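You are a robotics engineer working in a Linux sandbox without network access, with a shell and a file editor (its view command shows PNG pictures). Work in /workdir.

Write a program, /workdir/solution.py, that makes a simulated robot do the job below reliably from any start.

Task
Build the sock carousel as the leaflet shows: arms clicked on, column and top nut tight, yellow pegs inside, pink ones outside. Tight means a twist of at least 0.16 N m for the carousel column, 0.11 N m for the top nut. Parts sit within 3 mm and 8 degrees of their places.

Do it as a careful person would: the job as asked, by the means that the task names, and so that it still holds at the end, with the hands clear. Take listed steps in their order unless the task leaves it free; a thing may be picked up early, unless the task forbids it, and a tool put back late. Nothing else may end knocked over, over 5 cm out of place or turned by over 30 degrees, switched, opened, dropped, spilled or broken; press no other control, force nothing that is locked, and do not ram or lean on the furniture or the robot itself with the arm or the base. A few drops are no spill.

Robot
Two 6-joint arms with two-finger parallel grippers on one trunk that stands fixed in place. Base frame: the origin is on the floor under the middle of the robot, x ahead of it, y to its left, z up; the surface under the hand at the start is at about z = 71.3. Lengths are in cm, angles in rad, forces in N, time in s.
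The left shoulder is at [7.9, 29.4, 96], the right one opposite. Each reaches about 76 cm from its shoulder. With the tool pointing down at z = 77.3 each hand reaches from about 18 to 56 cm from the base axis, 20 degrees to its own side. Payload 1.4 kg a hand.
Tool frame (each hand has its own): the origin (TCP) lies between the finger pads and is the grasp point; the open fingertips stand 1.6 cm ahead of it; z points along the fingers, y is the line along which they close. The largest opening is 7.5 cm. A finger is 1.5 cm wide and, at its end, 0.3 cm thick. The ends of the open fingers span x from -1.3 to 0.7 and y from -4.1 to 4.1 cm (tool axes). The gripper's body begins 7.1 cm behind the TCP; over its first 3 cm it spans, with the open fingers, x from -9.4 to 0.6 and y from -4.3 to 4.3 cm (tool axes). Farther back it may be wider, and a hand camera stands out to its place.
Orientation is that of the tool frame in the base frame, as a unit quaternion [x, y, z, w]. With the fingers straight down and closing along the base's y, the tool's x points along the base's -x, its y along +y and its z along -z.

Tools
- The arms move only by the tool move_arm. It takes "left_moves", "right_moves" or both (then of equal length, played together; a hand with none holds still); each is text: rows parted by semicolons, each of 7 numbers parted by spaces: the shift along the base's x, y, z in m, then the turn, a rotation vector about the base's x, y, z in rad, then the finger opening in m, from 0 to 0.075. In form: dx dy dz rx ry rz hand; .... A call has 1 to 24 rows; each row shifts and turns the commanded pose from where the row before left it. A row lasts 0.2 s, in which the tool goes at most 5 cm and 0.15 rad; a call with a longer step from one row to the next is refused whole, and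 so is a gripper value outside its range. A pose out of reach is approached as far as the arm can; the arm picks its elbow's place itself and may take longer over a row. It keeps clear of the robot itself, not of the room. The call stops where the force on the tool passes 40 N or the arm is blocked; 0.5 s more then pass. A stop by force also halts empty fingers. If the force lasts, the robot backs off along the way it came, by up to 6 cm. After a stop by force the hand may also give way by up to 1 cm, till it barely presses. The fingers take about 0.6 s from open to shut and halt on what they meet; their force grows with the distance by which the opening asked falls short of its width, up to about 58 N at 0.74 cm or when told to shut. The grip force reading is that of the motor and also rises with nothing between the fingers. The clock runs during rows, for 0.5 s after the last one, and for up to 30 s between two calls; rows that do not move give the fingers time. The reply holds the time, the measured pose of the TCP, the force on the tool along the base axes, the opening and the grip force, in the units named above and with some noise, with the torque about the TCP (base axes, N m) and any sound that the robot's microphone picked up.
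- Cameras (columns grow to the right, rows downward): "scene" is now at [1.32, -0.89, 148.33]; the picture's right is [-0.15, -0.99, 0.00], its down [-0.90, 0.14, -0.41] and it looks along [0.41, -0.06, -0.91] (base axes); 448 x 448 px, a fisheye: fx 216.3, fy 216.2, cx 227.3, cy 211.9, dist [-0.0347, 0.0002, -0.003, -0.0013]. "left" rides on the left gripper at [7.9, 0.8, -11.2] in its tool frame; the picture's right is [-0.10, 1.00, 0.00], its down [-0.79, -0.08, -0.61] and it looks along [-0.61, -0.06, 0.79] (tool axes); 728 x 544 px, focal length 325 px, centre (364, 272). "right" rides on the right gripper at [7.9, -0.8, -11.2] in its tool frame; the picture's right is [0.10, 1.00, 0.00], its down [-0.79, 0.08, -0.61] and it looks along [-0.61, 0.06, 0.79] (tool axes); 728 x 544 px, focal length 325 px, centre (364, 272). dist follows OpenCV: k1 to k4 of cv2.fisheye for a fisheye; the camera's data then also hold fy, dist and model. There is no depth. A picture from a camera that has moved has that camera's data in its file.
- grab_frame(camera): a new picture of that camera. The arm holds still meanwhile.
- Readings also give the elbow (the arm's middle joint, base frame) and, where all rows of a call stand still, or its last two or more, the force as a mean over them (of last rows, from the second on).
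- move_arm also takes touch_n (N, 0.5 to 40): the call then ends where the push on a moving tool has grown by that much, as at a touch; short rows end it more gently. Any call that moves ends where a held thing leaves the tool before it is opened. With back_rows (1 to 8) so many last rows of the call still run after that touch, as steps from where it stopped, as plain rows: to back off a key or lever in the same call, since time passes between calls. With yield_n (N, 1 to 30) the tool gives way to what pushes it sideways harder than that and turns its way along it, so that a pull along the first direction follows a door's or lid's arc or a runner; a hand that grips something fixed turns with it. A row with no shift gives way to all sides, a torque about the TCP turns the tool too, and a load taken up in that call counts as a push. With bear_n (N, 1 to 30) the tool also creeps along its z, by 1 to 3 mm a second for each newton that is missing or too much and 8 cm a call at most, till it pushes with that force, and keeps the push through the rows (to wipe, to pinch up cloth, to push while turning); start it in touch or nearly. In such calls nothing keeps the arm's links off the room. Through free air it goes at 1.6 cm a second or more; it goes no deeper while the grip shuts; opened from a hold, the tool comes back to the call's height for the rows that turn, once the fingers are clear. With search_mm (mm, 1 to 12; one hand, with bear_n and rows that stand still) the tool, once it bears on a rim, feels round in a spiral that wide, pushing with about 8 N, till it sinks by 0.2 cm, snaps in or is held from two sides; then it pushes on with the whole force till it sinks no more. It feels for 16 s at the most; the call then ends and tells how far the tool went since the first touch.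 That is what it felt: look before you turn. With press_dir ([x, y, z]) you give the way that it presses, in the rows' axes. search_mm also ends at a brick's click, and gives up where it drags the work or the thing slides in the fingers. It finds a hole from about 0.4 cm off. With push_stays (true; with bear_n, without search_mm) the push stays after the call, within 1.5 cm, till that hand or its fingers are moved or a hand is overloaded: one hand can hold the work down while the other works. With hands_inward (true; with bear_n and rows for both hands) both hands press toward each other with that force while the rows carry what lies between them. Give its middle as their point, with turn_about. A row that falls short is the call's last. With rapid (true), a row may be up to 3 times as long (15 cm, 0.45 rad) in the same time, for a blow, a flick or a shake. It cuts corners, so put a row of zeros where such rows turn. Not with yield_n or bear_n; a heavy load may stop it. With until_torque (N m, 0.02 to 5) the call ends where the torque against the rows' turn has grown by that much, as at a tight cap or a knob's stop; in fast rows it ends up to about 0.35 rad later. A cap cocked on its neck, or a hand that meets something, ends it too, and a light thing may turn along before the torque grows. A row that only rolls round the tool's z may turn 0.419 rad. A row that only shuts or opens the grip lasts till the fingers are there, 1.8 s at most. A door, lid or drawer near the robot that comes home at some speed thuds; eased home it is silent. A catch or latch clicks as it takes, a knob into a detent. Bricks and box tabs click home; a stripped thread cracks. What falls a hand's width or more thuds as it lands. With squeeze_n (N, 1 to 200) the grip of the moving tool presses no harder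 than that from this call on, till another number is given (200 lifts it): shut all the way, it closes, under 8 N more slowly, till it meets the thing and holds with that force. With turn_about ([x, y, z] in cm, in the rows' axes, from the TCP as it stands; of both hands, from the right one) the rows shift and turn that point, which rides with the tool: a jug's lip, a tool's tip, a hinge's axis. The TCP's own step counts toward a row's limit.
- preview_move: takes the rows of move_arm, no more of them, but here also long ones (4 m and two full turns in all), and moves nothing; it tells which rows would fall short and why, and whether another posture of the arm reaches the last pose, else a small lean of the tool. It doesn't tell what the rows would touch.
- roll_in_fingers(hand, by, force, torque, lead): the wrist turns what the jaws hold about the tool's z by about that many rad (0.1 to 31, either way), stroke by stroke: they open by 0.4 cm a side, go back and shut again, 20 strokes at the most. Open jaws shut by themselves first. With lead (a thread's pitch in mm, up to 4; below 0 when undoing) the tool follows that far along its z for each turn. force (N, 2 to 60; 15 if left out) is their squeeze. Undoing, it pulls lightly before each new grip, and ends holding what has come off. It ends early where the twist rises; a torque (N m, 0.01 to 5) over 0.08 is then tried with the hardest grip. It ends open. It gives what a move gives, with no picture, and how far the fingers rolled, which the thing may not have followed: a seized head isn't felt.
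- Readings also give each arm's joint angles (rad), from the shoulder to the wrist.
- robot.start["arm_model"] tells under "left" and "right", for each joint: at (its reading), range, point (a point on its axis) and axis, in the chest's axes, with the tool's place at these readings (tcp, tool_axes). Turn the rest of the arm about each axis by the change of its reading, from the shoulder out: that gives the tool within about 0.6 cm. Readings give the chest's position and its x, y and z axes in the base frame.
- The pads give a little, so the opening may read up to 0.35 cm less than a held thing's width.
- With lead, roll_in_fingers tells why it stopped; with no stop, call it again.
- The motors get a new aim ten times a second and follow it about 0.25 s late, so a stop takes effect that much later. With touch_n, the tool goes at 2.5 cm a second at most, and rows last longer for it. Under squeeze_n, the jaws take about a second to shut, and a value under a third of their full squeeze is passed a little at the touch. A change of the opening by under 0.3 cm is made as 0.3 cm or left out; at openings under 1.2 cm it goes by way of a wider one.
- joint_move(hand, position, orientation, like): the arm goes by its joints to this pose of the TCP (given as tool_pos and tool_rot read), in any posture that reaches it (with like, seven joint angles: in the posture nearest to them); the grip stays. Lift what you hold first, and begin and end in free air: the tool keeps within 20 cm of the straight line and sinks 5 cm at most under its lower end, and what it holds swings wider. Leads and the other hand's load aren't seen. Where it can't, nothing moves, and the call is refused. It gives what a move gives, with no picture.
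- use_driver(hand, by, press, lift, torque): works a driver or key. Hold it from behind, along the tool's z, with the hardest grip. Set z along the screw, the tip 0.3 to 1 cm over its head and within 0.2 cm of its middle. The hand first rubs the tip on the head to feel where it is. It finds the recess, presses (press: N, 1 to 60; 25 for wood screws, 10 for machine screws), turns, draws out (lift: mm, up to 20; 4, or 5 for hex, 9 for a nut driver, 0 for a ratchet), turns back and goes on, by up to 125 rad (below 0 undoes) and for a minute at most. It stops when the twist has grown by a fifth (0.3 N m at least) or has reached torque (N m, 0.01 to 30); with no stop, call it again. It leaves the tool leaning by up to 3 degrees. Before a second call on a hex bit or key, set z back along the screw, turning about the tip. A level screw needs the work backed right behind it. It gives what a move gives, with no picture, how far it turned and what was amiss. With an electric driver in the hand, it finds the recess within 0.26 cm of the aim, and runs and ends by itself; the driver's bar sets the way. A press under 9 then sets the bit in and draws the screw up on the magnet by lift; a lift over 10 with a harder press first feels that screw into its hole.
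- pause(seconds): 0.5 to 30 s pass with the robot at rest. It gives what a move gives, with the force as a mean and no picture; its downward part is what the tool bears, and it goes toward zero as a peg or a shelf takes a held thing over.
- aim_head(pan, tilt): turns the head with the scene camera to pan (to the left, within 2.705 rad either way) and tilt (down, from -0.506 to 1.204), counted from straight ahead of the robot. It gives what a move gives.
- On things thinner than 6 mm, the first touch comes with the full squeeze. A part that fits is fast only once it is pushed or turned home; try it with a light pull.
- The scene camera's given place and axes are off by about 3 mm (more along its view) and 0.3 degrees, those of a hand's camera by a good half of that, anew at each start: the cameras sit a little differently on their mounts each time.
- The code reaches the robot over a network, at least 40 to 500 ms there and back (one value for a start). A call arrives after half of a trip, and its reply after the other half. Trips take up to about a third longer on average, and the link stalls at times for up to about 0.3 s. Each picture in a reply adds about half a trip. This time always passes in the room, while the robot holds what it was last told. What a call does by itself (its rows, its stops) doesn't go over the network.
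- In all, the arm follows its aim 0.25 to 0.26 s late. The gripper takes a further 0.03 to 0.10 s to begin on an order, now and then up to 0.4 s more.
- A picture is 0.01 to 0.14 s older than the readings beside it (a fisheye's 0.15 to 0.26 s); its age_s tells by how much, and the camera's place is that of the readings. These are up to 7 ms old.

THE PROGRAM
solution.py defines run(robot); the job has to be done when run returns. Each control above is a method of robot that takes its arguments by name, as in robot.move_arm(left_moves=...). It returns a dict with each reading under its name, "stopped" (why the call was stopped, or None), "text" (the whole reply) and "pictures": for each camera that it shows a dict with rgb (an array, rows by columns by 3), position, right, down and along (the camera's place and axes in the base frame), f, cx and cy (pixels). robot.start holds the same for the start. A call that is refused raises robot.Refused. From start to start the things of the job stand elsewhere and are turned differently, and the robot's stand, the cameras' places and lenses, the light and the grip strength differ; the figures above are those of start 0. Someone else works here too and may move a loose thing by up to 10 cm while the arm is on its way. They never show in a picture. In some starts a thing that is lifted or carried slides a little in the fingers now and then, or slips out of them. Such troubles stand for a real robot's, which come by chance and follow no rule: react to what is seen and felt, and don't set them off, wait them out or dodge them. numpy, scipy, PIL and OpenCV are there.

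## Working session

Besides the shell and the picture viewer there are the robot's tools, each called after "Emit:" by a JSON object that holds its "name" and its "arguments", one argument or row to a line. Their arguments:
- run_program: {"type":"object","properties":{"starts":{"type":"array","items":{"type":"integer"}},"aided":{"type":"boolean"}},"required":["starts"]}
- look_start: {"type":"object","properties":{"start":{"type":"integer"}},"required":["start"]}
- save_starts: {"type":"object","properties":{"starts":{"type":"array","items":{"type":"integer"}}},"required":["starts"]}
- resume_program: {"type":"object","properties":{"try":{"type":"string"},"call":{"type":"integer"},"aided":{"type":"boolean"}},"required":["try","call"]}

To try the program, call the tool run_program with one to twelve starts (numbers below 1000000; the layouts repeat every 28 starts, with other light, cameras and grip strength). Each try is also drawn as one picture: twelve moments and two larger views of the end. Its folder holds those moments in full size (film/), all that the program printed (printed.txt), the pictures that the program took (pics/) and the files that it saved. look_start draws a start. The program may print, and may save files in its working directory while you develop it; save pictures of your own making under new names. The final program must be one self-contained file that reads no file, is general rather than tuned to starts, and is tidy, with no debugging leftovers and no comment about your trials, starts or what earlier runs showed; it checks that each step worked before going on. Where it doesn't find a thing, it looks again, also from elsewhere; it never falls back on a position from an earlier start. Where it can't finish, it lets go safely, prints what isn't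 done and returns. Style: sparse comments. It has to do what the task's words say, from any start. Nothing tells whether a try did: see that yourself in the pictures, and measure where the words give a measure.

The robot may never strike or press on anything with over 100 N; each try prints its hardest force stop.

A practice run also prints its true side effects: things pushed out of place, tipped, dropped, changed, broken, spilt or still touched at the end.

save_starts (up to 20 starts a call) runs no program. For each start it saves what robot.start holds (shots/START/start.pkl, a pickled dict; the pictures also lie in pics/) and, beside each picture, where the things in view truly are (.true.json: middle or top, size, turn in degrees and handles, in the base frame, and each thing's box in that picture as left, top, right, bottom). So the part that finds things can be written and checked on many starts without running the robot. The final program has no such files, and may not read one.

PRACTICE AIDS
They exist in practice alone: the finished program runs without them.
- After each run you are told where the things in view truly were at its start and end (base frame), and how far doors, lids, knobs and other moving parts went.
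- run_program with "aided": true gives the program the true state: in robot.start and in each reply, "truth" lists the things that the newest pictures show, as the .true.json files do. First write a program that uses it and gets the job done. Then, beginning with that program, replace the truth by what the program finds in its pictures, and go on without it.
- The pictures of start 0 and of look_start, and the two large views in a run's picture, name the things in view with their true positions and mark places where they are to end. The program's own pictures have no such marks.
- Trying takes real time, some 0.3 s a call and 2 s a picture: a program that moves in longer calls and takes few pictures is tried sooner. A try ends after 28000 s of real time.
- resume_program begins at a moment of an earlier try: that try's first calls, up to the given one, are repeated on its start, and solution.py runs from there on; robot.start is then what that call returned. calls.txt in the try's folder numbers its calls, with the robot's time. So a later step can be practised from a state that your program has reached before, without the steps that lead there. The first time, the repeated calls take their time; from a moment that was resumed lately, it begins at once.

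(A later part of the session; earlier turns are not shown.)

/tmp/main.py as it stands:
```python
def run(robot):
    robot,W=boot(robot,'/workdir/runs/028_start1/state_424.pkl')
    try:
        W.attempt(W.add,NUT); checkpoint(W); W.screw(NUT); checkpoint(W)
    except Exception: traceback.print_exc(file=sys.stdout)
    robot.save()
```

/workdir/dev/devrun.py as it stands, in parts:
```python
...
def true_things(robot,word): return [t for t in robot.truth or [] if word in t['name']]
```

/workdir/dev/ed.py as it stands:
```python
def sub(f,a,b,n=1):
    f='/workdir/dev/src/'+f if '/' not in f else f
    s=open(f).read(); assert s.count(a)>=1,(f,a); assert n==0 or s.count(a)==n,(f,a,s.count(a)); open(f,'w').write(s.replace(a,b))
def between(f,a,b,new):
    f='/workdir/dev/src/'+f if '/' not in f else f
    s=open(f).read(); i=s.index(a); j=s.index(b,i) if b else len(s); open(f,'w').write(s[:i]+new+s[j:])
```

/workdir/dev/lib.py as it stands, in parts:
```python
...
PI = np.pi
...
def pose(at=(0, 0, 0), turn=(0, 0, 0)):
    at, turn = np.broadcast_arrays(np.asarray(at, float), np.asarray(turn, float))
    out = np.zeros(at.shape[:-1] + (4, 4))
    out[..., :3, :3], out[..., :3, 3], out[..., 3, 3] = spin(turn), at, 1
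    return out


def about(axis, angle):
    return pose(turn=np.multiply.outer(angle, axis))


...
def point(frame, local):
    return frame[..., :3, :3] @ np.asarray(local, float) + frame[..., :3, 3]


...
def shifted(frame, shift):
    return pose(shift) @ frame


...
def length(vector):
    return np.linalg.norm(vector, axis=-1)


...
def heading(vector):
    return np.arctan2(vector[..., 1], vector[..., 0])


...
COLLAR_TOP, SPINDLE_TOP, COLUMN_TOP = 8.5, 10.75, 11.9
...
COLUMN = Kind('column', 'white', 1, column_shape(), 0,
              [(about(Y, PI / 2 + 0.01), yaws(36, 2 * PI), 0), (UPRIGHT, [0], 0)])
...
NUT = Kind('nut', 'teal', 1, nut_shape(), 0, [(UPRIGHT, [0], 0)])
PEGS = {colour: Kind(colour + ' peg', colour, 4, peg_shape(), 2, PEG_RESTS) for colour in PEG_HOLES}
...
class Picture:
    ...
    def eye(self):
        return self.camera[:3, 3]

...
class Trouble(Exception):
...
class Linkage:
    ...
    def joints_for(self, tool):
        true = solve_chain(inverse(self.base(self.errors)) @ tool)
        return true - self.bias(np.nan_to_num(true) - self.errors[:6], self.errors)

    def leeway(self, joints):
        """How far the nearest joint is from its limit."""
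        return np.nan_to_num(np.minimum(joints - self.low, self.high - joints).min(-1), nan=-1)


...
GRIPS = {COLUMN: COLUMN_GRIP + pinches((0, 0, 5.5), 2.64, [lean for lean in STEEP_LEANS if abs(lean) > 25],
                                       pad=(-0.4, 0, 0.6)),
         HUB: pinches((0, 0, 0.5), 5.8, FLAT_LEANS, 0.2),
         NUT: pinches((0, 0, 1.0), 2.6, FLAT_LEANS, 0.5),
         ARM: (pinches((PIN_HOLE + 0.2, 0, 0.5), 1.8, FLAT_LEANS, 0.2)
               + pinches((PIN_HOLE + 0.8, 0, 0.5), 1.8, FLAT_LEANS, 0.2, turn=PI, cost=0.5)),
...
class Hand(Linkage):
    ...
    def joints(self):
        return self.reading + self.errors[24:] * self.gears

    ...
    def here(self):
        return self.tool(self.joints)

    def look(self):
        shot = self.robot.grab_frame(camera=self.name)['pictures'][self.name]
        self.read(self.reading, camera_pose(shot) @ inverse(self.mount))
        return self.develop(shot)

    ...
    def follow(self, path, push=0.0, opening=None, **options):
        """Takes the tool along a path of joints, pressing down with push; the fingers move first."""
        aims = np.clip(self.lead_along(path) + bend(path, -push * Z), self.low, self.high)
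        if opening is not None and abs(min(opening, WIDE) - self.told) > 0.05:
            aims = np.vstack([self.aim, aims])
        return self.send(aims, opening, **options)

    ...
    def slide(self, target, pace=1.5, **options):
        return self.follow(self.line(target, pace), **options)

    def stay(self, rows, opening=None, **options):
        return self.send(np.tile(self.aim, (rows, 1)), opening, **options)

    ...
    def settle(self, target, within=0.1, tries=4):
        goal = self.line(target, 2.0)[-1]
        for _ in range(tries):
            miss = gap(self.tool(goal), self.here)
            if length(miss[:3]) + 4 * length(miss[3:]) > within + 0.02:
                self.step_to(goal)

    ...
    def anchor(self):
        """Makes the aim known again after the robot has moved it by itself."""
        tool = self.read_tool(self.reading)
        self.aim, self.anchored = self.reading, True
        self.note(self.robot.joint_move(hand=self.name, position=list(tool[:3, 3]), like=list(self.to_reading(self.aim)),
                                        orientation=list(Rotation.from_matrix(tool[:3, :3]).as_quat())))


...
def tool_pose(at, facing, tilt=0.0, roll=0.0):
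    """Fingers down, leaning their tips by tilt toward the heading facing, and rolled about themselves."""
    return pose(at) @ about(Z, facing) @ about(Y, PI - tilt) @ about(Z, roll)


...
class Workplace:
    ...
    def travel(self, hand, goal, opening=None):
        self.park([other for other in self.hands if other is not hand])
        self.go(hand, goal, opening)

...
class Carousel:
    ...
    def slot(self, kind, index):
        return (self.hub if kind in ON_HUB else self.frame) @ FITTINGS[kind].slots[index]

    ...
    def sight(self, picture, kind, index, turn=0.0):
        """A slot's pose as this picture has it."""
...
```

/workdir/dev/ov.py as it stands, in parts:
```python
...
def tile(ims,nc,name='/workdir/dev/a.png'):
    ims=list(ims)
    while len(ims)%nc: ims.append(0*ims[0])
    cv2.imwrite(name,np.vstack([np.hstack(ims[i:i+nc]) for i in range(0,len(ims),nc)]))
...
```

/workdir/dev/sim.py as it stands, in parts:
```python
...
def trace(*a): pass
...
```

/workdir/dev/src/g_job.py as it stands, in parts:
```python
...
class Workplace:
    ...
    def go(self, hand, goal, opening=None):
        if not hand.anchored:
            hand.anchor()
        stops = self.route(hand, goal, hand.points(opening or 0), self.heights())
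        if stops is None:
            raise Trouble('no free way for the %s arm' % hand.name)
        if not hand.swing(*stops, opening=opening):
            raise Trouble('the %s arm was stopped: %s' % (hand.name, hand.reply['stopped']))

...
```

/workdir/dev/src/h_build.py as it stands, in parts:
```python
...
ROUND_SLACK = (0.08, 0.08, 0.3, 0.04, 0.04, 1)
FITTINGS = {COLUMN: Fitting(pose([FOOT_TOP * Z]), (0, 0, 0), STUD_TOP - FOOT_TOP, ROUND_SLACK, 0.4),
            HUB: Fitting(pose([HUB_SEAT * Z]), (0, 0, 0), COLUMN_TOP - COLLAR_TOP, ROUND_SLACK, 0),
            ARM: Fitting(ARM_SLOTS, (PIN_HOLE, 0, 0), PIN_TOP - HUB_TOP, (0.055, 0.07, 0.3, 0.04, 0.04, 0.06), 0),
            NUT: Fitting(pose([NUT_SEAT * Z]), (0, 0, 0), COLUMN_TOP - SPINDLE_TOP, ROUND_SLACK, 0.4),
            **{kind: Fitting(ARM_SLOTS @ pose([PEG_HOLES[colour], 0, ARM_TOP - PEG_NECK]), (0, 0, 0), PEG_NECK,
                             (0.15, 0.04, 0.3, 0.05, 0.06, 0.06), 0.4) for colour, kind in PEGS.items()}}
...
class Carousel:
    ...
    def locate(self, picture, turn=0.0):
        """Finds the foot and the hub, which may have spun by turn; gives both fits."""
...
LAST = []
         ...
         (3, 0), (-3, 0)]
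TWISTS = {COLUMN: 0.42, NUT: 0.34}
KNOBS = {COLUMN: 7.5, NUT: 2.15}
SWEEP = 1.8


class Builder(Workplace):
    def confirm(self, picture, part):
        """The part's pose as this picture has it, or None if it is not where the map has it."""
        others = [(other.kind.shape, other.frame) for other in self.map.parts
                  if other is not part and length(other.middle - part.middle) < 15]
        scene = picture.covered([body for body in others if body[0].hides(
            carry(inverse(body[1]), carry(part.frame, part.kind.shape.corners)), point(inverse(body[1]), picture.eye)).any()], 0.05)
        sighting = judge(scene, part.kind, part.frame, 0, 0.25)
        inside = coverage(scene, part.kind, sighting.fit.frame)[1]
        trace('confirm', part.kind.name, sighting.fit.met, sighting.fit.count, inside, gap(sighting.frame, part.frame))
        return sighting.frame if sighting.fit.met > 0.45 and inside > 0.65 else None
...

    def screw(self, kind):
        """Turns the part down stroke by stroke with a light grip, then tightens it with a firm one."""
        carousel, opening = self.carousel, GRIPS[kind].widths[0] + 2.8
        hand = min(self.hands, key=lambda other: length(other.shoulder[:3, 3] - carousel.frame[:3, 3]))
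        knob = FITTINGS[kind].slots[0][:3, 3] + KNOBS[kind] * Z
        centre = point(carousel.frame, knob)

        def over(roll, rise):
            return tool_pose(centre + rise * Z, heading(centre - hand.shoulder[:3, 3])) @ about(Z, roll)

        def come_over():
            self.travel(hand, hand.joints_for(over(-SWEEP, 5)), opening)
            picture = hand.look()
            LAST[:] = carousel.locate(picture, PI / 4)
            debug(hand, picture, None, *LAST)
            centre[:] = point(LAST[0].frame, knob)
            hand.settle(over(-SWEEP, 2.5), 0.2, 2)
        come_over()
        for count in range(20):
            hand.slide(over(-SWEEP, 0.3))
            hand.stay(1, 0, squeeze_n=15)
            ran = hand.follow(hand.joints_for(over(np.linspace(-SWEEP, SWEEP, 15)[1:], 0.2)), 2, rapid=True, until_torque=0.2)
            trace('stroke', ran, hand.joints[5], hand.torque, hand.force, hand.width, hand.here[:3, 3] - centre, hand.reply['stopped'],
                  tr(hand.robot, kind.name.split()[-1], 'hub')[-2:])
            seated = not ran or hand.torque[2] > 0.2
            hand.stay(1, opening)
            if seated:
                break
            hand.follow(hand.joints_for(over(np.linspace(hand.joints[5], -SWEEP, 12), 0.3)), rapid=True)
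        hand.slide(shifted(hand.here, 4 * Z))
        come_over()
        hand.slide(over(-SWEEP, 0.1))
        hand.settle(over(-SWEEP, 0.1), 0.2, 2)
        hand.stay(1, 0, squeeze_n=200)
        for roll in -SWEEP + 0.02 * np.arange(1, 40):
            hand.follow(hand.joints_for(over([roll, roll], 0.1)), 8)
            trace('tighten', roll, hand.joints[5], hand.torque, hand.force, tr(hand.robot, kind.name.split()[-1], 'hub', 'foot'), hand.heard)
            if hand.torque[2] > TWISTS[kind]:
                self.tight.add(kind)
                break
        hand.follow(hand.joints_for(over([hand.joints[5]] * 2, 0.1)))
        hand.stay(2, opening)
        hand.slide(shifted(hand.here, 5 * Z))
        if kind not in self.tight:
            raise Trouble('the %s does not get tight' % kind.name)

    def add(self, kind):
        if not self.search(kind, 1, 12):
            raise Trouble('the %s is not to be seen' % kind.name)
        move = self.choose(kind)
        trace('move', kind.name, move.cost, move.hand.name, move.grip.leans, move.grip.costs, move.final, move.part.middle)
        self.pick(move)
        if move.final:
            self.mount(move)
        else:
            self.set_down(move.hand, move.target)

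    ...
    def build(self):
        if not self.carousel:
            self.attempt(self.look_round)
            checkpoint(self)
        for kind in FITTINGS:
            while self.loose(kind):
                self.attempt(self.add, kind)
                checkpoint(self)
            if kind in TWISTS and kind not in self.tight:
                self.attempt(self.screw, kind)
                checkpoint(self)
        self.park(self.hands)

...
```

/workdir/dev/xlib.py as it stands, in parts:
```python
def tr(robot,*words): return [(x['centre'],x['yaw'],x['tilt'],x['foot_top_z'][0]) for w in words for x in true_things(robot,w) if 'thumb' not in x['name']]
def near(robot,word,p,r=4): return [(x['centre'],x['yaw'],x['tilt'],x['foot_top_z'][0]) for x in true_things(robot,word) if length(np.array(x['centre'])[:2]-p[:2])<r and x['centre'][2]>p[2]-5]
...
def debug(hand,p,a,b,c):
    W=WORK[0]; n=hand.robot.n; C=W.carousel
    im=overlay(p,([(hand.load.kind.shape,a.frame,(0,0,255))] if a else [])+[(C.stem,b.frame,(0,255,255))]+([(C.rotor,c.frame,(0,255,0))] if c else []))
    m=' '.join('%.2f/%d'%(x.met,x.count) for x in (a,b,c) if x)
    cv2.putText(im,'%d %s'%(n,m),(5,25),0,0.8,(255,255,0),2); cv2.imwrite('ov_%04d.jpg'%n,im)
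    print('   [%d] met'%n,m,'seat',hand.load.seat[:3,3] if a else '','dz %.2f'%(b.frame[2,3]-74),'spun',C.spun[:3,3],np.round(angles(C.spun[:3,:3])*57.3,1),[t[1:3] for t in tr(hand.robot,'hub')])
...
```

View /workdir/dev/a.png

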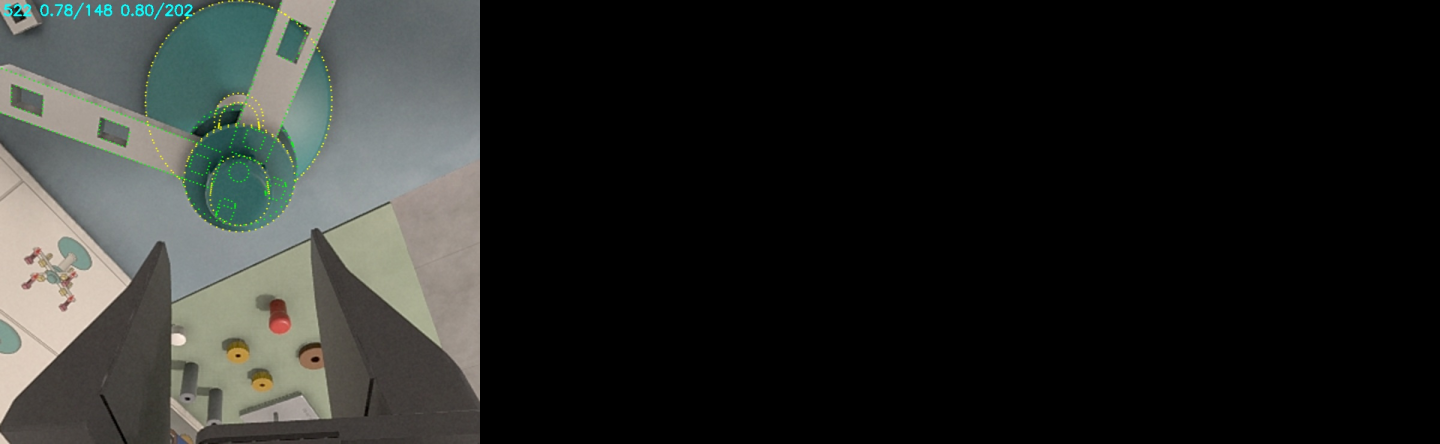

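```bash
cd /workdir; cat > /tmp/e4.py <<'EOF'
import sys; sys.path.insert(0,'/workdir/dev')
from ed import *
between('h_build.py',"    def screw(","    def add(",'''    def screw(self, kind):
        """Turns the part down stroke by stroke, and tightens it once it stops."""
        carousel, thread, opening = self.carousel, THREADS[kind], GRIPS[kind].widths[0] + 2.8
        hand = min(self.hands, key=lambda other: length(other.shoulder[:3, 3] - carousel.frame[:3, 3]))
        knob = FITTINGS[kind].slots[0] @ pose(thread.knob * Z)
        facing = heading(carousel.frame[:3, 3] - hand.shoulder[:3, 3])

        def come_over():
            self.travel(hand, hand.joints_for(tool_pose(point(carousel.frame @ knob, 5 * Z), facing, 0, -SWEEP)), opening)
            picture = hand.look()
            LAST[:] = carousel.locate(picture, PI / 4)
            debug(hand, picture, None, *LAST)
            tool = tool_pose((LAST[0].frame @ knob)[:3, 3], facing)
            hand.settle(shifted(tool, 2.5 * Z) @ about(Z, -SWEEP), 0.2, 2)
            return tool
        tool = come_over()
        for count in range(thread.strokes + 10):
            level = shifted(tool, (0.1 + FITTINGS[kind].rest * max(0, 1 - count / thread.strokes)) * Z)
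            if self.stroke(hand, level, opening, kind):
                continue
            hand.slide(shifted(hand.here, 4 * Z))
            tool = come_over()
            if self.tighten(hand, tool, opening, thread.twist):
                self.tight.add(kind)
                hand.slide(shifted(hand.here, 5 * Z))
                return
        raise Trouble('the %s does not get tight' % kind.name)

    @staticmethod
    def stroke(hand, tool, opening, kind):
        """Half a turn with a light grip; tells whether the part ran freely."""
        hand.slide(tool @ about(Z, -SWEEP))
        hand.stay(1, 0, squeeze_n=22)
        if hand.width < opening - 3.5:
            hand.stay(1, opening)
            raise Trouble('there is nothing to turn')
        rolls = np.linspace(-SWEEP, SWEEP, 15)[1:]
        free = hand.follow(hand.joints_for(tool @ about(Z, rolls)), 2, rapid=True, until_torque=0.11) and hand.torque[2] < 0.2
        trace('stroke', free, hand.joints[5], hand.torque, hand.force, hand.width, (hand.here - tool)[:3, 3], (hand.reply['stopped'] or '')[:70],
              tr(hand.robot, kind.name.split()[-1])[-1:])
        hand.stay(1, opening)
        if free:
            hand.follow(hand.joints_for(tool @ about(Z, rolls[::-1] - 0.25)), rapid=True)
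        return free

    @staticmethod
    def tighten(hand, tool, opening, twist):
        """Winds the wrist up little by little with a firm grip, leaning on the part; tells whether it bore the twist."""
        start = tool @ about(Z, -SWEEP)
        hand.slide(start)
        hand.settle(start, 0.2, 2)
        hand.stay(1, 0, squeeze_n=200)
        start, tight = hand.here, False
        for roll in np.arange(0, 0.5, 0.015):
            hand.follow(hand.joints_for(start @ about(Z, [roll, roll])), 8)
            trace('tighten', roll, hand.joints[5], hand.torque, hand.force, tr(hand.robot, 'column', 'nut', 'foot'), hand.heard)
            tight = hand.torque[2] > twist
            if tight or roll > 0.15 and hand.torque[2] < 0.17:
                break
        hand.follow(np.tile(hand.joints, (2, 1)) - 0.01 * np.eye(6)[5])
        hand.stay(2, opening)
        return tight

''')
sub('h_build.py',"""TWISTS = {COLUMN: 0.42, NUT: 0.34}
KNOBS = {COLUMN: 7.5, NUT: 2.15}
SWEEP = 1.8
""",'''SWEEP = 1.8


@dataclass
class Thread:
    """knob: the height at which the part is turned; twist: the reading at which it is tight, joint friction included."""
    knob: float
    strokes: int
    twist: float


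THREADS = {COLUMN: Thread(7.5, 7, 0.42), NUT: Thread(2.2, 12, 0.36)}
''')
sub('h_build.py',"if kind in TWISTS and","if kind in THREADS and")
sub('h_build.py',"COLUMN_TOP - SPINDLE_TOP, ROUND_SLACK, 0.4)","COLUMN_TOP - SPINDLE_TOP, ROUND_SLACK, 0.6)")
EOF
python3 /tmp/e4.py; dev/go 32 530 "W.tight.add(NUT); [(W.attempt(W.add,PEGS[c]),checkpoint(W)) for c in ('yellow','yellow','pink')]"; python3 dev/film.py 32 "[430,436,449,522]" 2 2 "(200,80,530,330)"
```

```text
runs/032_start1
[426, 428, 430, 436, 441, 443, 449, 453, 522]
```

View /workdir/dev/a.png

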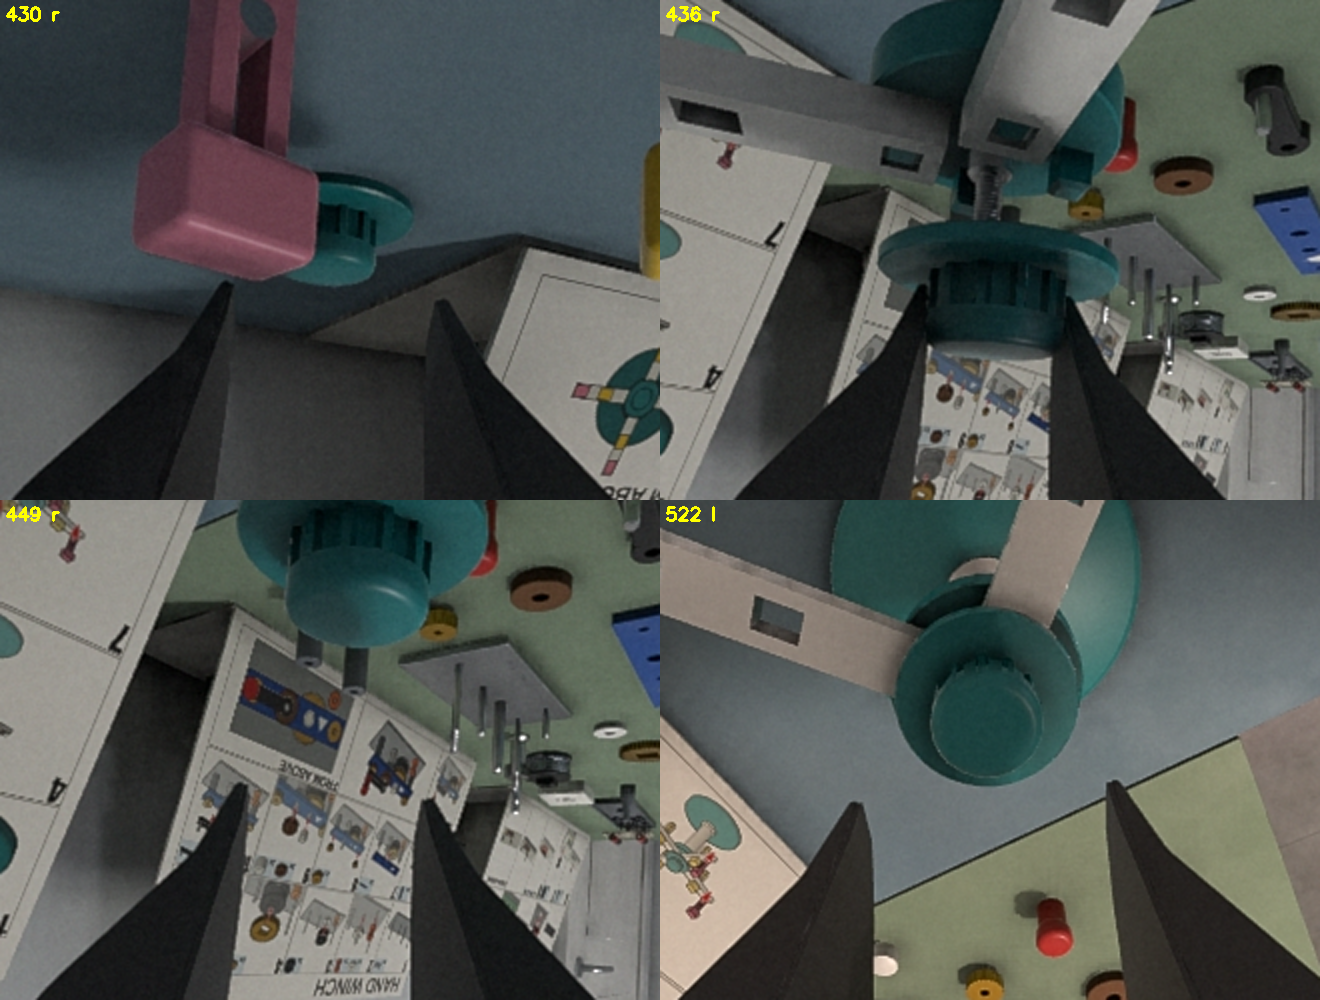

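Emit:
{"name": "resume_program", "arguments": {
  "try": "032_start1",
  "call": 530,
  "aided": true
}}

```text
start 1: the program ran to its end; ended at 1058 s after 156 calls; force stops 0; side effects: none; picture: runs/033_start1/film.png
truly, at the start (base frame, cm): weighted carousel foot middle [37.8, 6.1, 75.8], turned -91.0 degrees; carousel hub middle [48.3, -24.1, 75.1], turned -125.0 degrees; carousel arm middle [23.7, -17.2, 74.5], turned -106.0 degrees; carousel arm middle [30.4, -15.8, 74.5], turned -90.0 degrees; carousel arm middle [36.0, -13.1, 74.5], turned -89.0 degrees; carousel arm middle [46.2, -9.7, 74.5], turned -100.0 degrees; yellow sock peg middle [44.6, -32.5, 76.6], turned 139.0 degrees; yellow sock peg middle [20.9, -27.7, 76.6], turned 162.0 degrees; yellow sock peg middle [41.3, -15.9, 76.6], turned 88.0 degrees; yellow sock peg middle [38.8, -22.3, 76.6], turned 23.0 degrees; pink sock peg middle [32.1, -8.1, 76.6], turned 170.0 degrees; pink sock peg middle [41.5, -10.3, 76.6], turned 174.0 degrees; pink sock peg middle [47.9, -37.4, 76.6], turned -103.0 degrees; carousel column middle [26.3, -3.3, 75.6], turned -171.0 degrees; top nut middle [63.9, -34.8, 75.0], turned -179.0 degrees; peg block middle [32.5, -29.5, 75.2], turned -90.0 degrees
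truly, at the end (base frame, cm): weighted carousel foot middle [37.8, 6.3, 75.8], turned -101.0 degrees; carousel hub middle [37.8, 6.3, 85.8], turned -137.0 degrees; carousel arm middle [41.9, 1.9, 86.3], turned -46.0 degrees; carousel arm middle [33.4, 2.2, 86.3], turned -137.0 degrees; carousel arm middle [36.0, -13.1, 74.5], turned -89.0 degrees; carousel arm middle [46.2, -9.7, 74.5], turned -100.0 degrees; yellow sock peg middle [41.7, 1.8, 88.8], turned -47.0 degrees; yellow sock peg middle [33.5, 2.2, 87.0], turned 42.0 degrees; pink sock peg middle [32.1, -8.1, 76.6], turned 170.0 degrees; pink sock peg middle [30.7, -0.3, 86.7], turned -136.0 degrees; pink sock peg middle [41.5, -10.3, 76.6], turned 174.0 degrees; carousel column middle [37.8, 6.3, 82.1], turned 77.0 degrees; top nut middle [37.8, 6.3, 88.0], turned -153.0 degrees; crank arm middle [36.5, 28.3, 75.4], turned -90.0 degrees; carousel leaflet middle [64.5, -4.4, 87.3], turned -88.0 degrees; peg block middle [32.5, -29.5, 75.2], turned -90.0 degrees

[614]    miss [ -5.03 -13.41   0.61  -1.77  -0.52  -1.22]
   [621] met 0.82/51 0.63/107 0.78/145 seat [0.05 0.12 5.49] dz 0.02 spun [ 0.03 -0.02  0.05] [-1.8 -1.8 39.4] [(-141.0, 2)]
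[621]    miss [-0.36 -0.26  0.63 -0.18 -0.36 -0.75]
[622] dip 0.77 [-4.6 -3.9 -1.4] [([41.6, 1.6, 89.2], -48.0, 1, 86.5)]
[623] seated [ 0.1  -0.11  2.4   0.03 -0.01  0.01] [ 4.5  1.2 10.5] [([41.6, 1.7, 88.8], -50.0, 3, 86.1)]
   [627] met 0.65/104 0.66/216 seat  dz -0.02 spun [-0.08  0.05 -0.  ] [ 0.3 -1.3 43.5] [(-137.0, 3)]
== state 627 t=973 cpu=8 [('yellow peg', 3)]
[627] move pink peg 1.28 right [0.] [0.] True [ 24.35 -41.29  76.65]
[629] confirm pink peg 0.79 43.00 0.99 [ 0.01 -0.06  0.    0.   -0.   -0.03]
[636] pick miss [-0.45  0.   -0.18  0.    0.01 -0.01]
   [640] met 0.78/46 0.84/78 0.88/112 seat [0.27 0.03 5.63] dz -0.04 spun [0.03 0.   0.03] [ 1.8 -1.9 42.7] [(-137.0, 3)]
[640]    miss [  5.44 -26.74  -5.24  -0.05  -0.49  -0.88]
   [647] met 0.75/46 0.84/54 0.94/76 seat [0.29 0.04 5.67] dz -0.00 spun [-0.03 -0.02  0.01] [ 1.1 -1.7 42.9] [(-137.0, 3)]
[647]    miss [-0.59  3.03  1.37  0.06 -0.19  0.26]
   [652] met 0.84/45 0.92/68 0.95/100 seat [0.27 0.04 5.68] dz -0.01 spun [-0.04 -0.01  0.07] [ 1.4 -1.7 42.8] [(-137.0, 3)]
[652]    miss [-5.29  1.67 -1.12  0.14  0.27  0.28]
   [659] met 0.89/45 0.84/74 0.91/96 seat [0.25 0.04 5.71] dz -0.04 spun [-0.03  0.01  0.07] [ 1.4 -1.6 42.7] [(-137.0, 3)]
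[659]    miss [-4.52 -0.93 -1.64  0.02  0.14 -0.04]
[666] dip 0.30 [-3.3 -3.5  2.1] [([33.4, 2.2, 86.9], 42.0, 2, 84.2), ([30.9, -0.1, 89.2], -137.0, 1, 86.5)]
   [668] met 0.84/46 0.88/67 0.92/91 seat [0.23 0.05 5.74] dz -0.04 spun [-0.04 -0.    0.05] [ 1.3 -1.5 43. ] [(-137.0, 3)]
[668]    miss [-3.84 -2.12 -0.23  0.04 -0.34  0.05]
   [675] met 0.79/46 0.85/70 0.95/91 seat [0.35 0.03 5.73] dz -0.03 spun [-0.03 -0.    0.05] [ 1.3 -1.5 42.9] [(-137.0, 3)]
[675]    miss [-1.81 -0.51 -1.19  0.03 -0.44 -0.08]
   [680] met 0.88/46 0.83/63 0.92/87 seat [0.26 0.04 5.74] dz -0.00 spun [-0.03 -0.02  0.06] [ 1.4 -1.7 43. ] [(-137.0, 3)]
[680]    miss [ 0.04 -0.23  1.19 -0.07 -0.06  0.12]
[681] dip 0.82 [-2.2 -2.4  2.9] [([33.4, 2.2, 86.9], 42.0, 2, 84.2), ([30.7, -0.4, 88.6], -137.0, 1, 86.0)]
[682] seated [-0.07 -0.06  0.92 -0.01  0.01  0.  ] [3.8 3.2 7.7] [([33.4, 2.2, 86.9], 42.0, 3, 84.2), ([30.7, -0.4, 86.7], -136.0, 2, 84.0)]
   [686] met 0.82/101 0.81/155 seat  dz -0.01 spun [ 0.02 -0.03  0.09] [ 1.7 -1.8 42.8] [(-137.0, 3)]
== state 686 t=1058 cpu=11 [('pink peg', 2)]
```

```bash
cd /workdir; dev/p 200 32 | grep -v met; python3 dev/brief.py 33 "[622,623,624,625,681,682,683,684]" peg | cut -c1-250; ls runs/00[1-9]*/ | head -0; ls dev/*.png /workdir/*.png /tmp/*.png 2>/dev/null
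```

```text
/workdir/runs/033_start1 state_599.pkl state_627.pkl state_686.pkl
[530] move yellow peg 1.29 right [0.17] [0.02] True [ 39.03 -22.32  76.64]
[533] confirm yellow peg 0.96 48.00 0.97 [ 0.01 -0.11  0.    0.   -0.   -0.01]
[539] pick miss [-0.18 -0.1   0.11 -0.   -0.   -0.  ]
[543]    miss [-2.28 -6.03 -4.88 -0.53  0.35 -0.73]
[550]    miss [-3.62  3.25 -1.66 -0.11  0.17 -0.3 ]
[554]    miss [ 1.4  -0.31 -0.48  0.09 -0.9  -0.32]
[559]    miss [-1.13 -1.37 -1.12  0.09 -0.46 -0.45]
[564] dip 0.12 [-4.4 -4.1  2. ] [([33.5, 2.9, 89.4], 40.0, 1, 86.8)]
[566]    miss [-0.9  -1.13 -1.39  0.26 -1.04 -0.67]
[571]    miss [ 0.22 -0.26  0.57  0.08 -0.15 -0.67]
[572] dip 0.10 [-3.8 -4.9  3.6] [([33.3, 2.7, 89.4], 40.0, 3, 86.7)]
[574]    miss [ 2.57 -1.32 -0.75  0.12 -1.56 -0.67]
[579]    miss [-6.43 -2.12  1.75 -0.07  1.81 -0.94]
[584]    miss [ 2.07  1.97 -0.44 -0.1  -0.57  0.28]
[589]    miss [-2.02  0.29  0.29 -0.11 -0.06  0.21]
[594] dip 0.71 [-5.  -4.6  0.2] [([33.2, 2.5, 88.9], 37.0, 1, 86.2)]
[595] seated [-0.02 -0.03  1.05 -0.    0.   -0.  ] [3.1 2.  7.6] [([33.2, 2.5, 87.0], 38.0, 2, 84.3)]
== state 599 t=929 cpu=6 [('yellow peg', 2)]
[599] move yellow peg 1.84 right [0.] [0.] True [ 41.56 -15.96  76.64]
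[601] confirm yellow peg 0.89 43.00 0.98 [ 0.04  0.03  0.    0.    0.   -0.02]
[605] pick miss [-0.13 -0.12  0.03  0.    0.01  0.01]
622 r move 3 [-0.15 -0.11 -3.11] o0.0  pos [41.55  1.69 92.08] w 1.32 g 53.9 F [-4.6 -3.9 -1.4] Tz 0.04   (array([41.6,  1.6, 89.2]), -48.0, 1)
623 r move 5 [ 0.31  0.39 -2.05] o0.0  pos [41.59  1.8  91.58] w 1.3 g 53.9 F [ 4.5  1.2 10.5] Tz 0.05   (array([41.6,  1.7, 88.8]), -50.0, 3)
624 r move 2 [0. 0. 0.] o2.6  pos [41.59  1.76 91.73] w 2.6 g 0.0 F [-0.5 -0.6 -0.2] Tz -0.01   (array([41.5,  1.6, 88.8]), -50.0, 7)
625 r move 2 [-0.43 -0.32  3.22] o2.6  pos [41.66  1.84 93.16] w 2.6 g 0.1 F [-6.4 -5.4 -2.1] Tz 0.04   (array([41.7,  1.8, 88.8]), -47.0, 7)
681 r move 3 [-0.15 -0.17 -2.41] o0.0  pos [30.65 -0.11 91.63] w 1.3 g 54.5 F [-2.2 -2.4  2.9] Tz -0.01   (array([33.4,  2.2, 86.9]), 42.0, 2) (array([30.7, -0.4, 88.6]), -137.0, 1)
682 r move 5 [ 0.18  0.31 -2.2 ] o0.0  pos [30.66 -0.05 89.69] w 1.3 g 54.2 F [3.8 3.2 7.7] Tz -0.06   (array([33.4,  2.2, 86.9]), 42.0, 3) (array([30.7, -0.4, 86.7]), -136.0, 2)
683 r move 2 [0. 0. 0.] o2.6  pos [30.68 -0.11 89.56] w 2.6 g 0.0 F [-1.4  0.7 -0.8] Tz 0.0   (array([33.5,  2.2, 87. ]), 42.0, 2) (array([30.7, -0.3, 86.7]), -136.0, 2)
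684 r move 2 [-0.04  0.09  3.44] o2.6  pos [30.76  0.29 91.19] w 2.6 g 0.1 F [ 0.9 -1.1 -0.9] Tz 0.01   (array([33.5,  2.2, 87. ]), 42.0, 2) (array([30.7, -0.3, 86.7]), -136.0, 2)
dev/a.png
dev/b.png
dev/lay0.png
dev/lay1.png
dev/survey0.png
dev/survey1.png
dev/survey2.png
```

View /workdir/runs/033_start1/film.png

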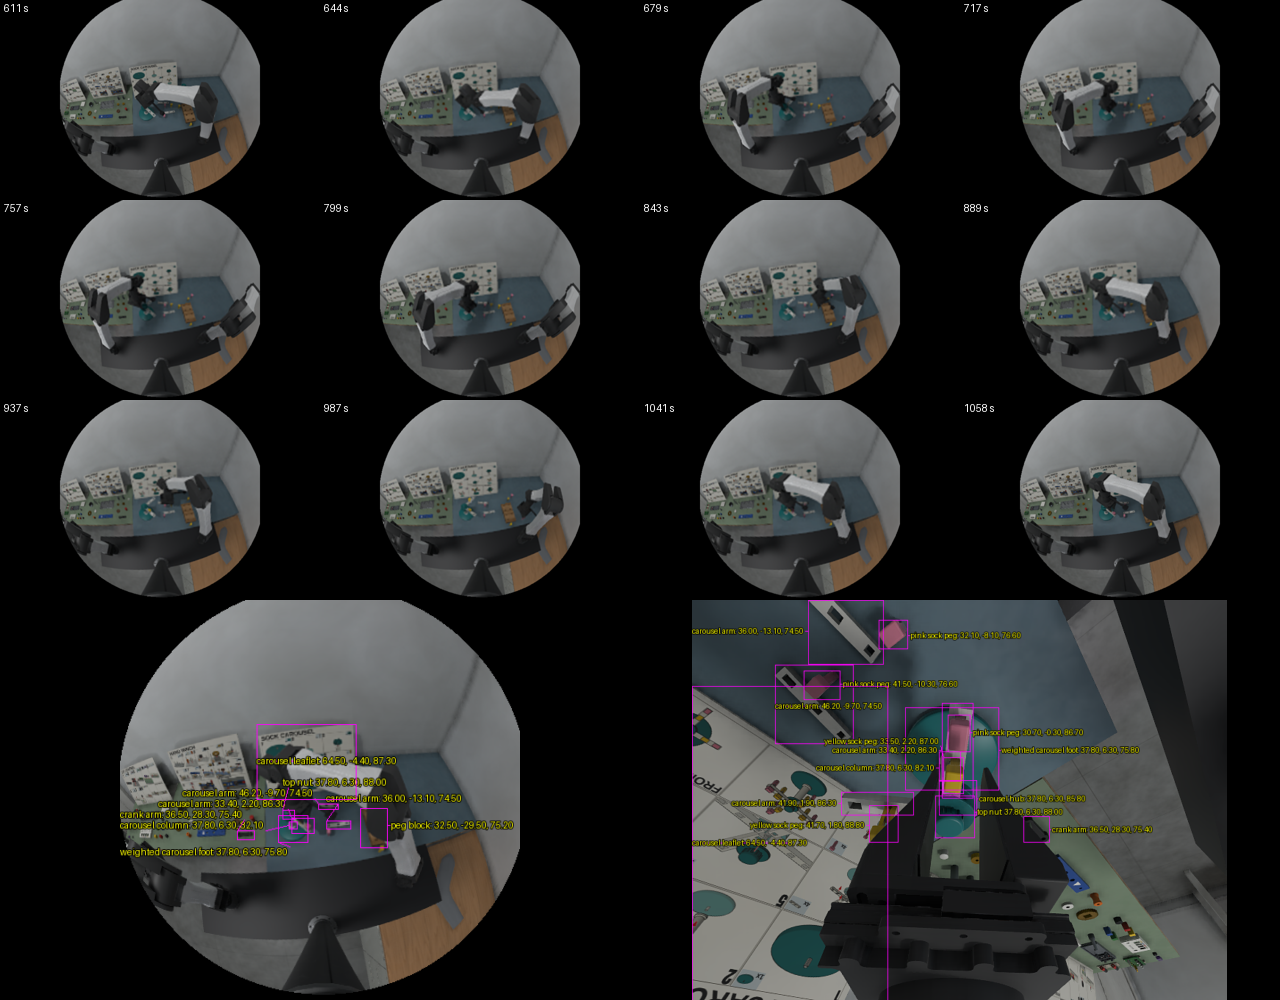

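```bash
cd /workdir; cat > /tmp/x.py <<'EOF'
def explore(W):
    robot=W.robot; C=W.carousel
    for kind,index in [(PEGS['yellow'],3),(PEGS['pink'],2),(PEGS['yellow'],2)]:
        h=W.hands[1]; slot=C.slot(kind,index)
        t=min(true_things(robot,kind.name.split()[0]),key=lambda t:length(np.array(t['centre'])[:2]-slot[:2,3]))
        high=t['foot_top_z'][1]
        at=np.r_[slot[:2,3],high+1.6]; face=heading(at-h.shoulder[:3,3])
        W.travel(h,h.joints_for(tool_pose(at+3*Z,face)),0)
        p=h.look(); slot=C.sight(p,kind,index,0.2); at[:2]=slot[:2,3]
        tool=tool_pose(at,face); h.settle(shifted(tool,0.5*Z),0.15,3); h.slide(tool,0.5); h.heard=''
        def show(tag): print(tag,kind.name,'z %.2f'%(h.here[2,3]-1.6),(h.here-tool)[:2,3],'F',h.force,near(robot,kind.name.split()[0],slot[:3,3],2.5),[x[2:] for x in tr(robot,'hub','foot')],h.heard,h.reply['stopped'])
        show(0)
        for push in (3,6,8,10,12,14,16,18,20,22):
            for rep in range(3):
                z=h.here[2,3]; goal=shifted(tool,(z-0.3-tool[2,3])*Z)
                h.follow(np.tile(h.joints_for(goal),(2,1)),push); show(push)
                if z-h.here[2,3]<0.3: break
            if h.heard: break
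        h.follow(np.tile(h.joints,(2,1))); h.slide(shifted(h.here,4*Z)); h.look(); show('end')
EOF
sed -i 's#dev/xlib.py /tmp/main.py#dev/xlib.py /tmp/x.py /tmp/main.py#' dev/go; dev/go 33 686 "explore(W)"
```

```text
runs/033_start1
```

Emit:
{"name": "resume_program", "arguments": {
  "try": "033_start1",
  "call": 686,
  "aided": true
}}

```text
start 1: the program ran to its end; ended at 1058 s after 0 calls; force stops 0; side effects: none; picture: runs/034_start1/film.png
truly, at the start (base frame, cm): weighted carousel foot middle [37.8, 6.1, 75.8], turned -91.0 degrees; carousel hub middle [48.3, -24.1, 75.1], turned -125.0 degrees; carousel arm middle [23.7, -17.2, 74.5], turned -106.0 degrees; carousel arm middle [30.4, -15.8, 74.5], turned -90.0 degrees; carousel arm middle [36.0, -13.1, 74.5], turned -89.0 degrees; carousel arm middle [46.2, -9.7, 74.5], turned -100.0 degrees; yellow sock peg middle [44.6, -32.5, 76.6], turned 139.0 degrees; yellow sock peg middle [20.9, -27.7, 76.6], turned 162.0 degrees; yellow sock peg middle [41.3, -15.9, 76.6], turned 88.0 degrees; yellow sock peg middle [38.8, -22.3, 76.6], turned 23.0 degrees; pink sock peg middle [32.1, -8.1, 76.6], turned 170.0 degrees; pink sock peg middle [41.5, -10.3, 76.6], turned 174.0 degrees; pink sock peg middle [47.9, -37.4, 76.6], turned -103.0 degrees; carousel column middle [26.3, -3.3, 75.6], turned -171.0 degrees; top nut middle [63.9, -34.8, 75.0], turned -179.0 degrees; peg block middle [32.5, -29.5, 75.2], turned -90.0 degrees
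truly, at the end (base frame, cm): weighted carousel foot middle [37.8, 6.3, 75.8], turned -101.0 degrees; carousel hub middle [37.8, 6.3, 85.8], turned -137.0 degrees; carousel arm middle [42.0, 1.9, 86.3], turned -46.0 degrees; carousel arm middle [33.4, 2.2, 86.3], turned -137.0 degrees; carousel arm middle [36.0, -13.1, 74.5], turned -89.0 degrees; carousel arm middle [46.2, -9.7, 74.5], turned -100.0 degrees; yellow sock peg middle [41.7, 1.8, 88.8], turned -47.0 degrees; yellow sock peg middle [33.5, 2.2, 87.0], turned 42.0 degrees; pink sock peg middle [32.1, -8.1, 76.6], turned 170.0 degrees; pink sock peg middle [30.8, -0.3, 86.9], turned -136.0 degrees; pink sock peg middle [41.5, -10.3, 76.6], turned 174.0 degrees; carousel column middle [37.8, 6.3, 82.1], turned 77.0 degrees; top nut middle [37.8, 6.3, 88.0], turned -153.0 degrees; crank grip middle [43.5, 24.5, 75.7], turned 90.0 degrees; crank arm middle [36.5, 28.3, 75.4], turned -90.0 degrees; carousel leaflet middle [64.5, -4.4, 87.3], turned -88.0 degrees
  r = _umath_linalg.det(a, signature=signature)
Traceback (most recent call last):
  File "solution.py", line 2056, in run
    explore(W)
    ~~~~~~~^^^
  File "solution.py", line 2041, in explore
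    W.travel(h,h.joints_for(tool_pose(at+3*Z,face)),0)
    ~~~~~~~~^^^^^^^^^^^^^^^^^^^^^^^^^^^^^^^^^^^^^^^^^^
  File "solution.py", line 1362, in travel
    self.go(hand, goal, opening)
    ~~~~~~~^^^^^^^^^^^^^^^^^^^^^
  File "solution.py", line 1367, in go
    stops = self.route(hand, goal, hand.points(opening or 0), self.heights())
  File "solution.py", line 1347, in route
    if clear(start, goal):
       ~~~~~^^^^^^^^^^^^^
  File "solution.py", line 1335, in clear
    path = hand.paced(a, b, 1.5)
  File "solution.py", line 1203, in paced
    steps = gap(tools[1:], tools[:-1])
  File "solution.py", line 66, in gap
    return np.concatenate([frame[..., :3, 3] - origin[..., :3, 3], angles(turn)], -1)
                                                                   ~~~~~~^^^^^^
  File "solution.py", line 25, in angles
    return Rotation.from_matrix(matrix.reshape(-1, 3, 3)).as_rotvec().reshape(matrix.shape[:-1])
           ~~~~~~~~~~~~~~~~~~~~^^^^^^^^^^^^^^^^^^^^^^^^^^
  File "scipy/spatial/transform/_rotation.pyx", line 1159, in scipy.spatial.transform._rotation.Rotation.from_matrix
numpy.linalg.LinAlgError: SVD did not converge
```

```bash
cd /workdir; python3 - <<'EOF'
import sys; sys.path.insert(0,'/workdir/dev')
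from ed import *
sub('g_job.py',"""        if not hand.anchored:
            hand.anchor()
        stops =""","""        if hand.leeway(goal) < -0.02:
            raise Trouble('the %s arm does not reach so far' % hand.name)
        if not hand.anchored:
            hand.anchor()
        stops =""")
sub('/tmp/x.py',"at=np.r_[slot[:2,3],high+1.6];","at=np.r_[slot[:2,3],high];")
sub('/tmp/x.py',"tool_pose(at+3*Z,face)","tool_pose(at+3*Z,face,0.35)@pose(-1.7*Z)")
sub('/tmp/x.py',"tool=tool_pose(at,face);","tool=tool_pose(at,face,0.35)@pose(-1.7*Z);")
sub('/tmp/x.py',"(h.here[2,3]-1.6)","(point(h.here,1.7*Z)[2])")
EOF
dev/go 33 686 "explore(W)"
```

```text
runs/033_start1
```

Emit:
{"name": "resume_program", "arguments": {
  "try": "033_start1",
  "call": 686,
  "aided": true
}}

```text
start 1: the program ran to its end; ended at 1083 s after 22 calls; force stops 0; side effects: none; picture: runs/035_start1/film.png
truly, at the start (base frame, cm): weighted carousel foot middle [37.8, 6.1, 75.8], turned -91.0 degrees; carousel hub middle [48.3, -24.1, 75.1], turned -125.0 degrees; carousel arm middle [23.7, -17.2, 74.5], turned -106.0 degrees; carousel arm middle [30.4, -15.8, 74.5], turned -90.0 degrees; carousel arm middle [36.0, -13.1, 74.5], turned -89.0 degrees; carousel arm middle [46.2, -9.7, 74.5], turned -100.0 degrees; yellow sock peg middle [44.6, -32.5, 76.6], turned 139.0 degrees; yellow sock peg middle [20.9, -27.7, 76.6], turned 162.0 degrees; yellow sock peg middle [41.3, -15.9, 76.6], turned 88.0 degrees; yellow sock peg middle [38.8, -22.3, 76.6], turned 23.0 degrees; pink sock peg middle [32.1, -8.1, 76.6], turned 170.0 degrees; pink sock peg middle [41.5, -10.3, 76.6], turned 174.0 degrees; pink sock peg middle [47.9, -37.4, 76.6], turned -103.0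 degrees; carousel column middle [26.3, -3.3, 75.6], turned -171.0 degrees; top nut middle [63.9, -34.8, 75.0], turned -179.0 degrees; peg block middle [32.5, -29.5, 75.2], turned -90.0 degrees
truly, at the end (base frame, cm): weighted carousel foot middle [37.8, 6.3, 75.8], turned -101.0 degrees; carousel hub middle [37.8, 6.2, 85.8], turned -137.0 degrees; carousel arm middle [42.0, 1.9, 86.3], turned -46.0 degrees; carousel arm middle [33.5, 2.1, 86.3], turned -137.0 degrees; carousel arm middle [36.0, -13.1, 74.5], turned -89.0 degrees; carousel arm middle [46.2, -9.7, 74.5], turned -100.0 degrees; yellow sock peg middle [41.9, 1.9, 85.5], turned -46.0 degrees; yellow sock peg middle [33.5, 2.1, 87.0], turned 42.0 degrees; carousel column middle [37.8, 6.3, 82.1], turned 77.0 degrees; top nut middle [37.8, 6.3, 88.0], turned -153.0 degrees; carousel leaflet middle [64.5, -4.4, 87.3], turned -88.0 degrees; crank grip middle [43.5, 24.5, 75.7], turned 90.0 degrees; axle cap middle [54.5, 22.5, 74.7], turned 90.0 degrees; thumb nut middle [50.0, 27.7, 74.7], turned 90.0 degrees; crank arm middle [36.5, 28.3, 75.4], turned -90.0 degrees; spacer sleeve middle [56.5, 28.0, 76.3], turned -90.0 degrees
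0 yellow peg z 91.72 [0.2  0.24] F [6.3 4.2 2.6] [([41.7, 1.9, 88.8], -47.0, 7, 86.1)] [(3, 84.6), (0, 74.0)]  None
3 yellow peg z 91.58 [0.21 0.22] F [5.4 2.8 5. ] [([41.8, 1.9, 88.7], -46.0, 6, 86.0)] [(3, 84.6), (0, 74.0)]  None
6 yellow peg z 91.43 [0.17 0.2 ] F [3.6 2.8 6.7] [([41.8, 1.8, 88.7], -46.0, 7, 86.0)] [(3, 84.6), (0, 74.0)]  None
8 yellow peg z 91.32 [0.04 0.14] F [1.9 0.5 8.9] [([41.7, 1.8, 88.6], -47.0, 9, 85.9)] [(3, 84.6), (0, 74.0)]  None
10 yellow peg z 91.14 [-0.01 -0.  ] F [-0.2 -0.9 10.2] [([41.7, 1.8, 88.5], -47.0, 11, 85.7)] [(3, 84.6), (0, 74.0)]  None
12 yellow peg z 90.80 [-0.2  -0.15] F [ 0.4  0.8 13.1] [([41.6, 1.7, 88.2], -47.0, 15, 85.4)] [(4, 84.6), (0, 74.0)]  None
12 yellow peg z 90.73 [-0.14 -0.15] F [ 1.8  1.8 14.8] [([41.7, 1.7, 88.2], -46.0, 14, 85.4)] [(4, 84.6), (0, 74.0)]  None
14 yellow peg z 90.60 [-0.04 -0.19] F [ 0.5  1.  14.9] [([41.7, 1.7, 88.1], -46.0, 13, 85.3)] [(4, 84.5), (0, 74.0)]  None
16 yellow peg z 90.51 [-0.02 -0.2 ] F [ 1.2  0.8 19.5] [([41.8, 1.7, 88.1], -46.0, 13, 85.3)] [(4, 84.5), (0, 74.0)]  None
18 yellow peg z 90.28 [ 0.2  -0.28] F [ 1.7 -1.2 19.7] [([41.9, 1.7, 87.9], -45.0, 11, 85.1)] [(4, 84.5), (0, 74.0)]  None
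20 yellow peg z 88.82 [ 0.3  -0.17] F [ 1.   0.6 16.5] [([42.0, 1.9, 86.4], -45.0, 10, 83.6)] [(4, 84.5), (0, 74.0)]  None
20 yellow peg z 87.62 [ 0.36 -0.09] F [ 2.9  1.5 18.9] [([41.9, 1.9, 85.2], -46.0, 4, 82.5)] [(4, 84.5), (0, 74.0)]  None
20 yellow peg z 87.37 [ 0.28 -0.14] F [ 1.4  0.1 22.1] [([41.9, 1.9, 85.2], -46.0, 4, 82.5)] [(4, 84.5), (0, 74.0)]  None
22 yellow peg z 87.32 [ 0.25 -0.16] F [ 2.1 -0.2 23.7] [([41.9, 1.9, 85.2], -46.0, 4, 82.5)] [(4, 84.5), (0, 74.0)]  None
end yellow peg z 92.87 [0.97 0.64] F [-1.5 -2.  -2.3] [([41.9, 1.9, 85.5], -46.0, 3, 82.7)] [(3, 84.6), (0, 74.0)]  None
Traceback (most recent call last):
  File "solution.py", line 2058, in run
    explore(W)
    ~~~~~~~^^^
  File "solution.py", line 2040, in explore
    t=min(true_things(robot,kind.name.split()[0]),key=lambda t:length(np.array(t['centre'])[:2]-slot[:2,3]))
ValueError: min() iterable argument is empty
```

```bash
cd /workdir; python3 - <<'EOF'
import sys; sys.path.insert(0,'/workdir/dev')
from ed import *
sub('/tmp/x.py',"[(PEGS['yellow'],3),(PEGS['pink'],2),(PEGS['yellow'],2)]","[(PEGS['yellow'],2),(PEGS['pink'],2)]")
between('/tmp/x.py',"        t=min(","        at=np.r_","        high=89.75\n")
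sub('/tmp/x.py',"(3,6,8,10,12,14,16,18,20,22)","(2,4,6,8,10,12,14,16)")
EOF
dev/go 33 686 "explore(W)"
```

```text
runs/033_start1
```

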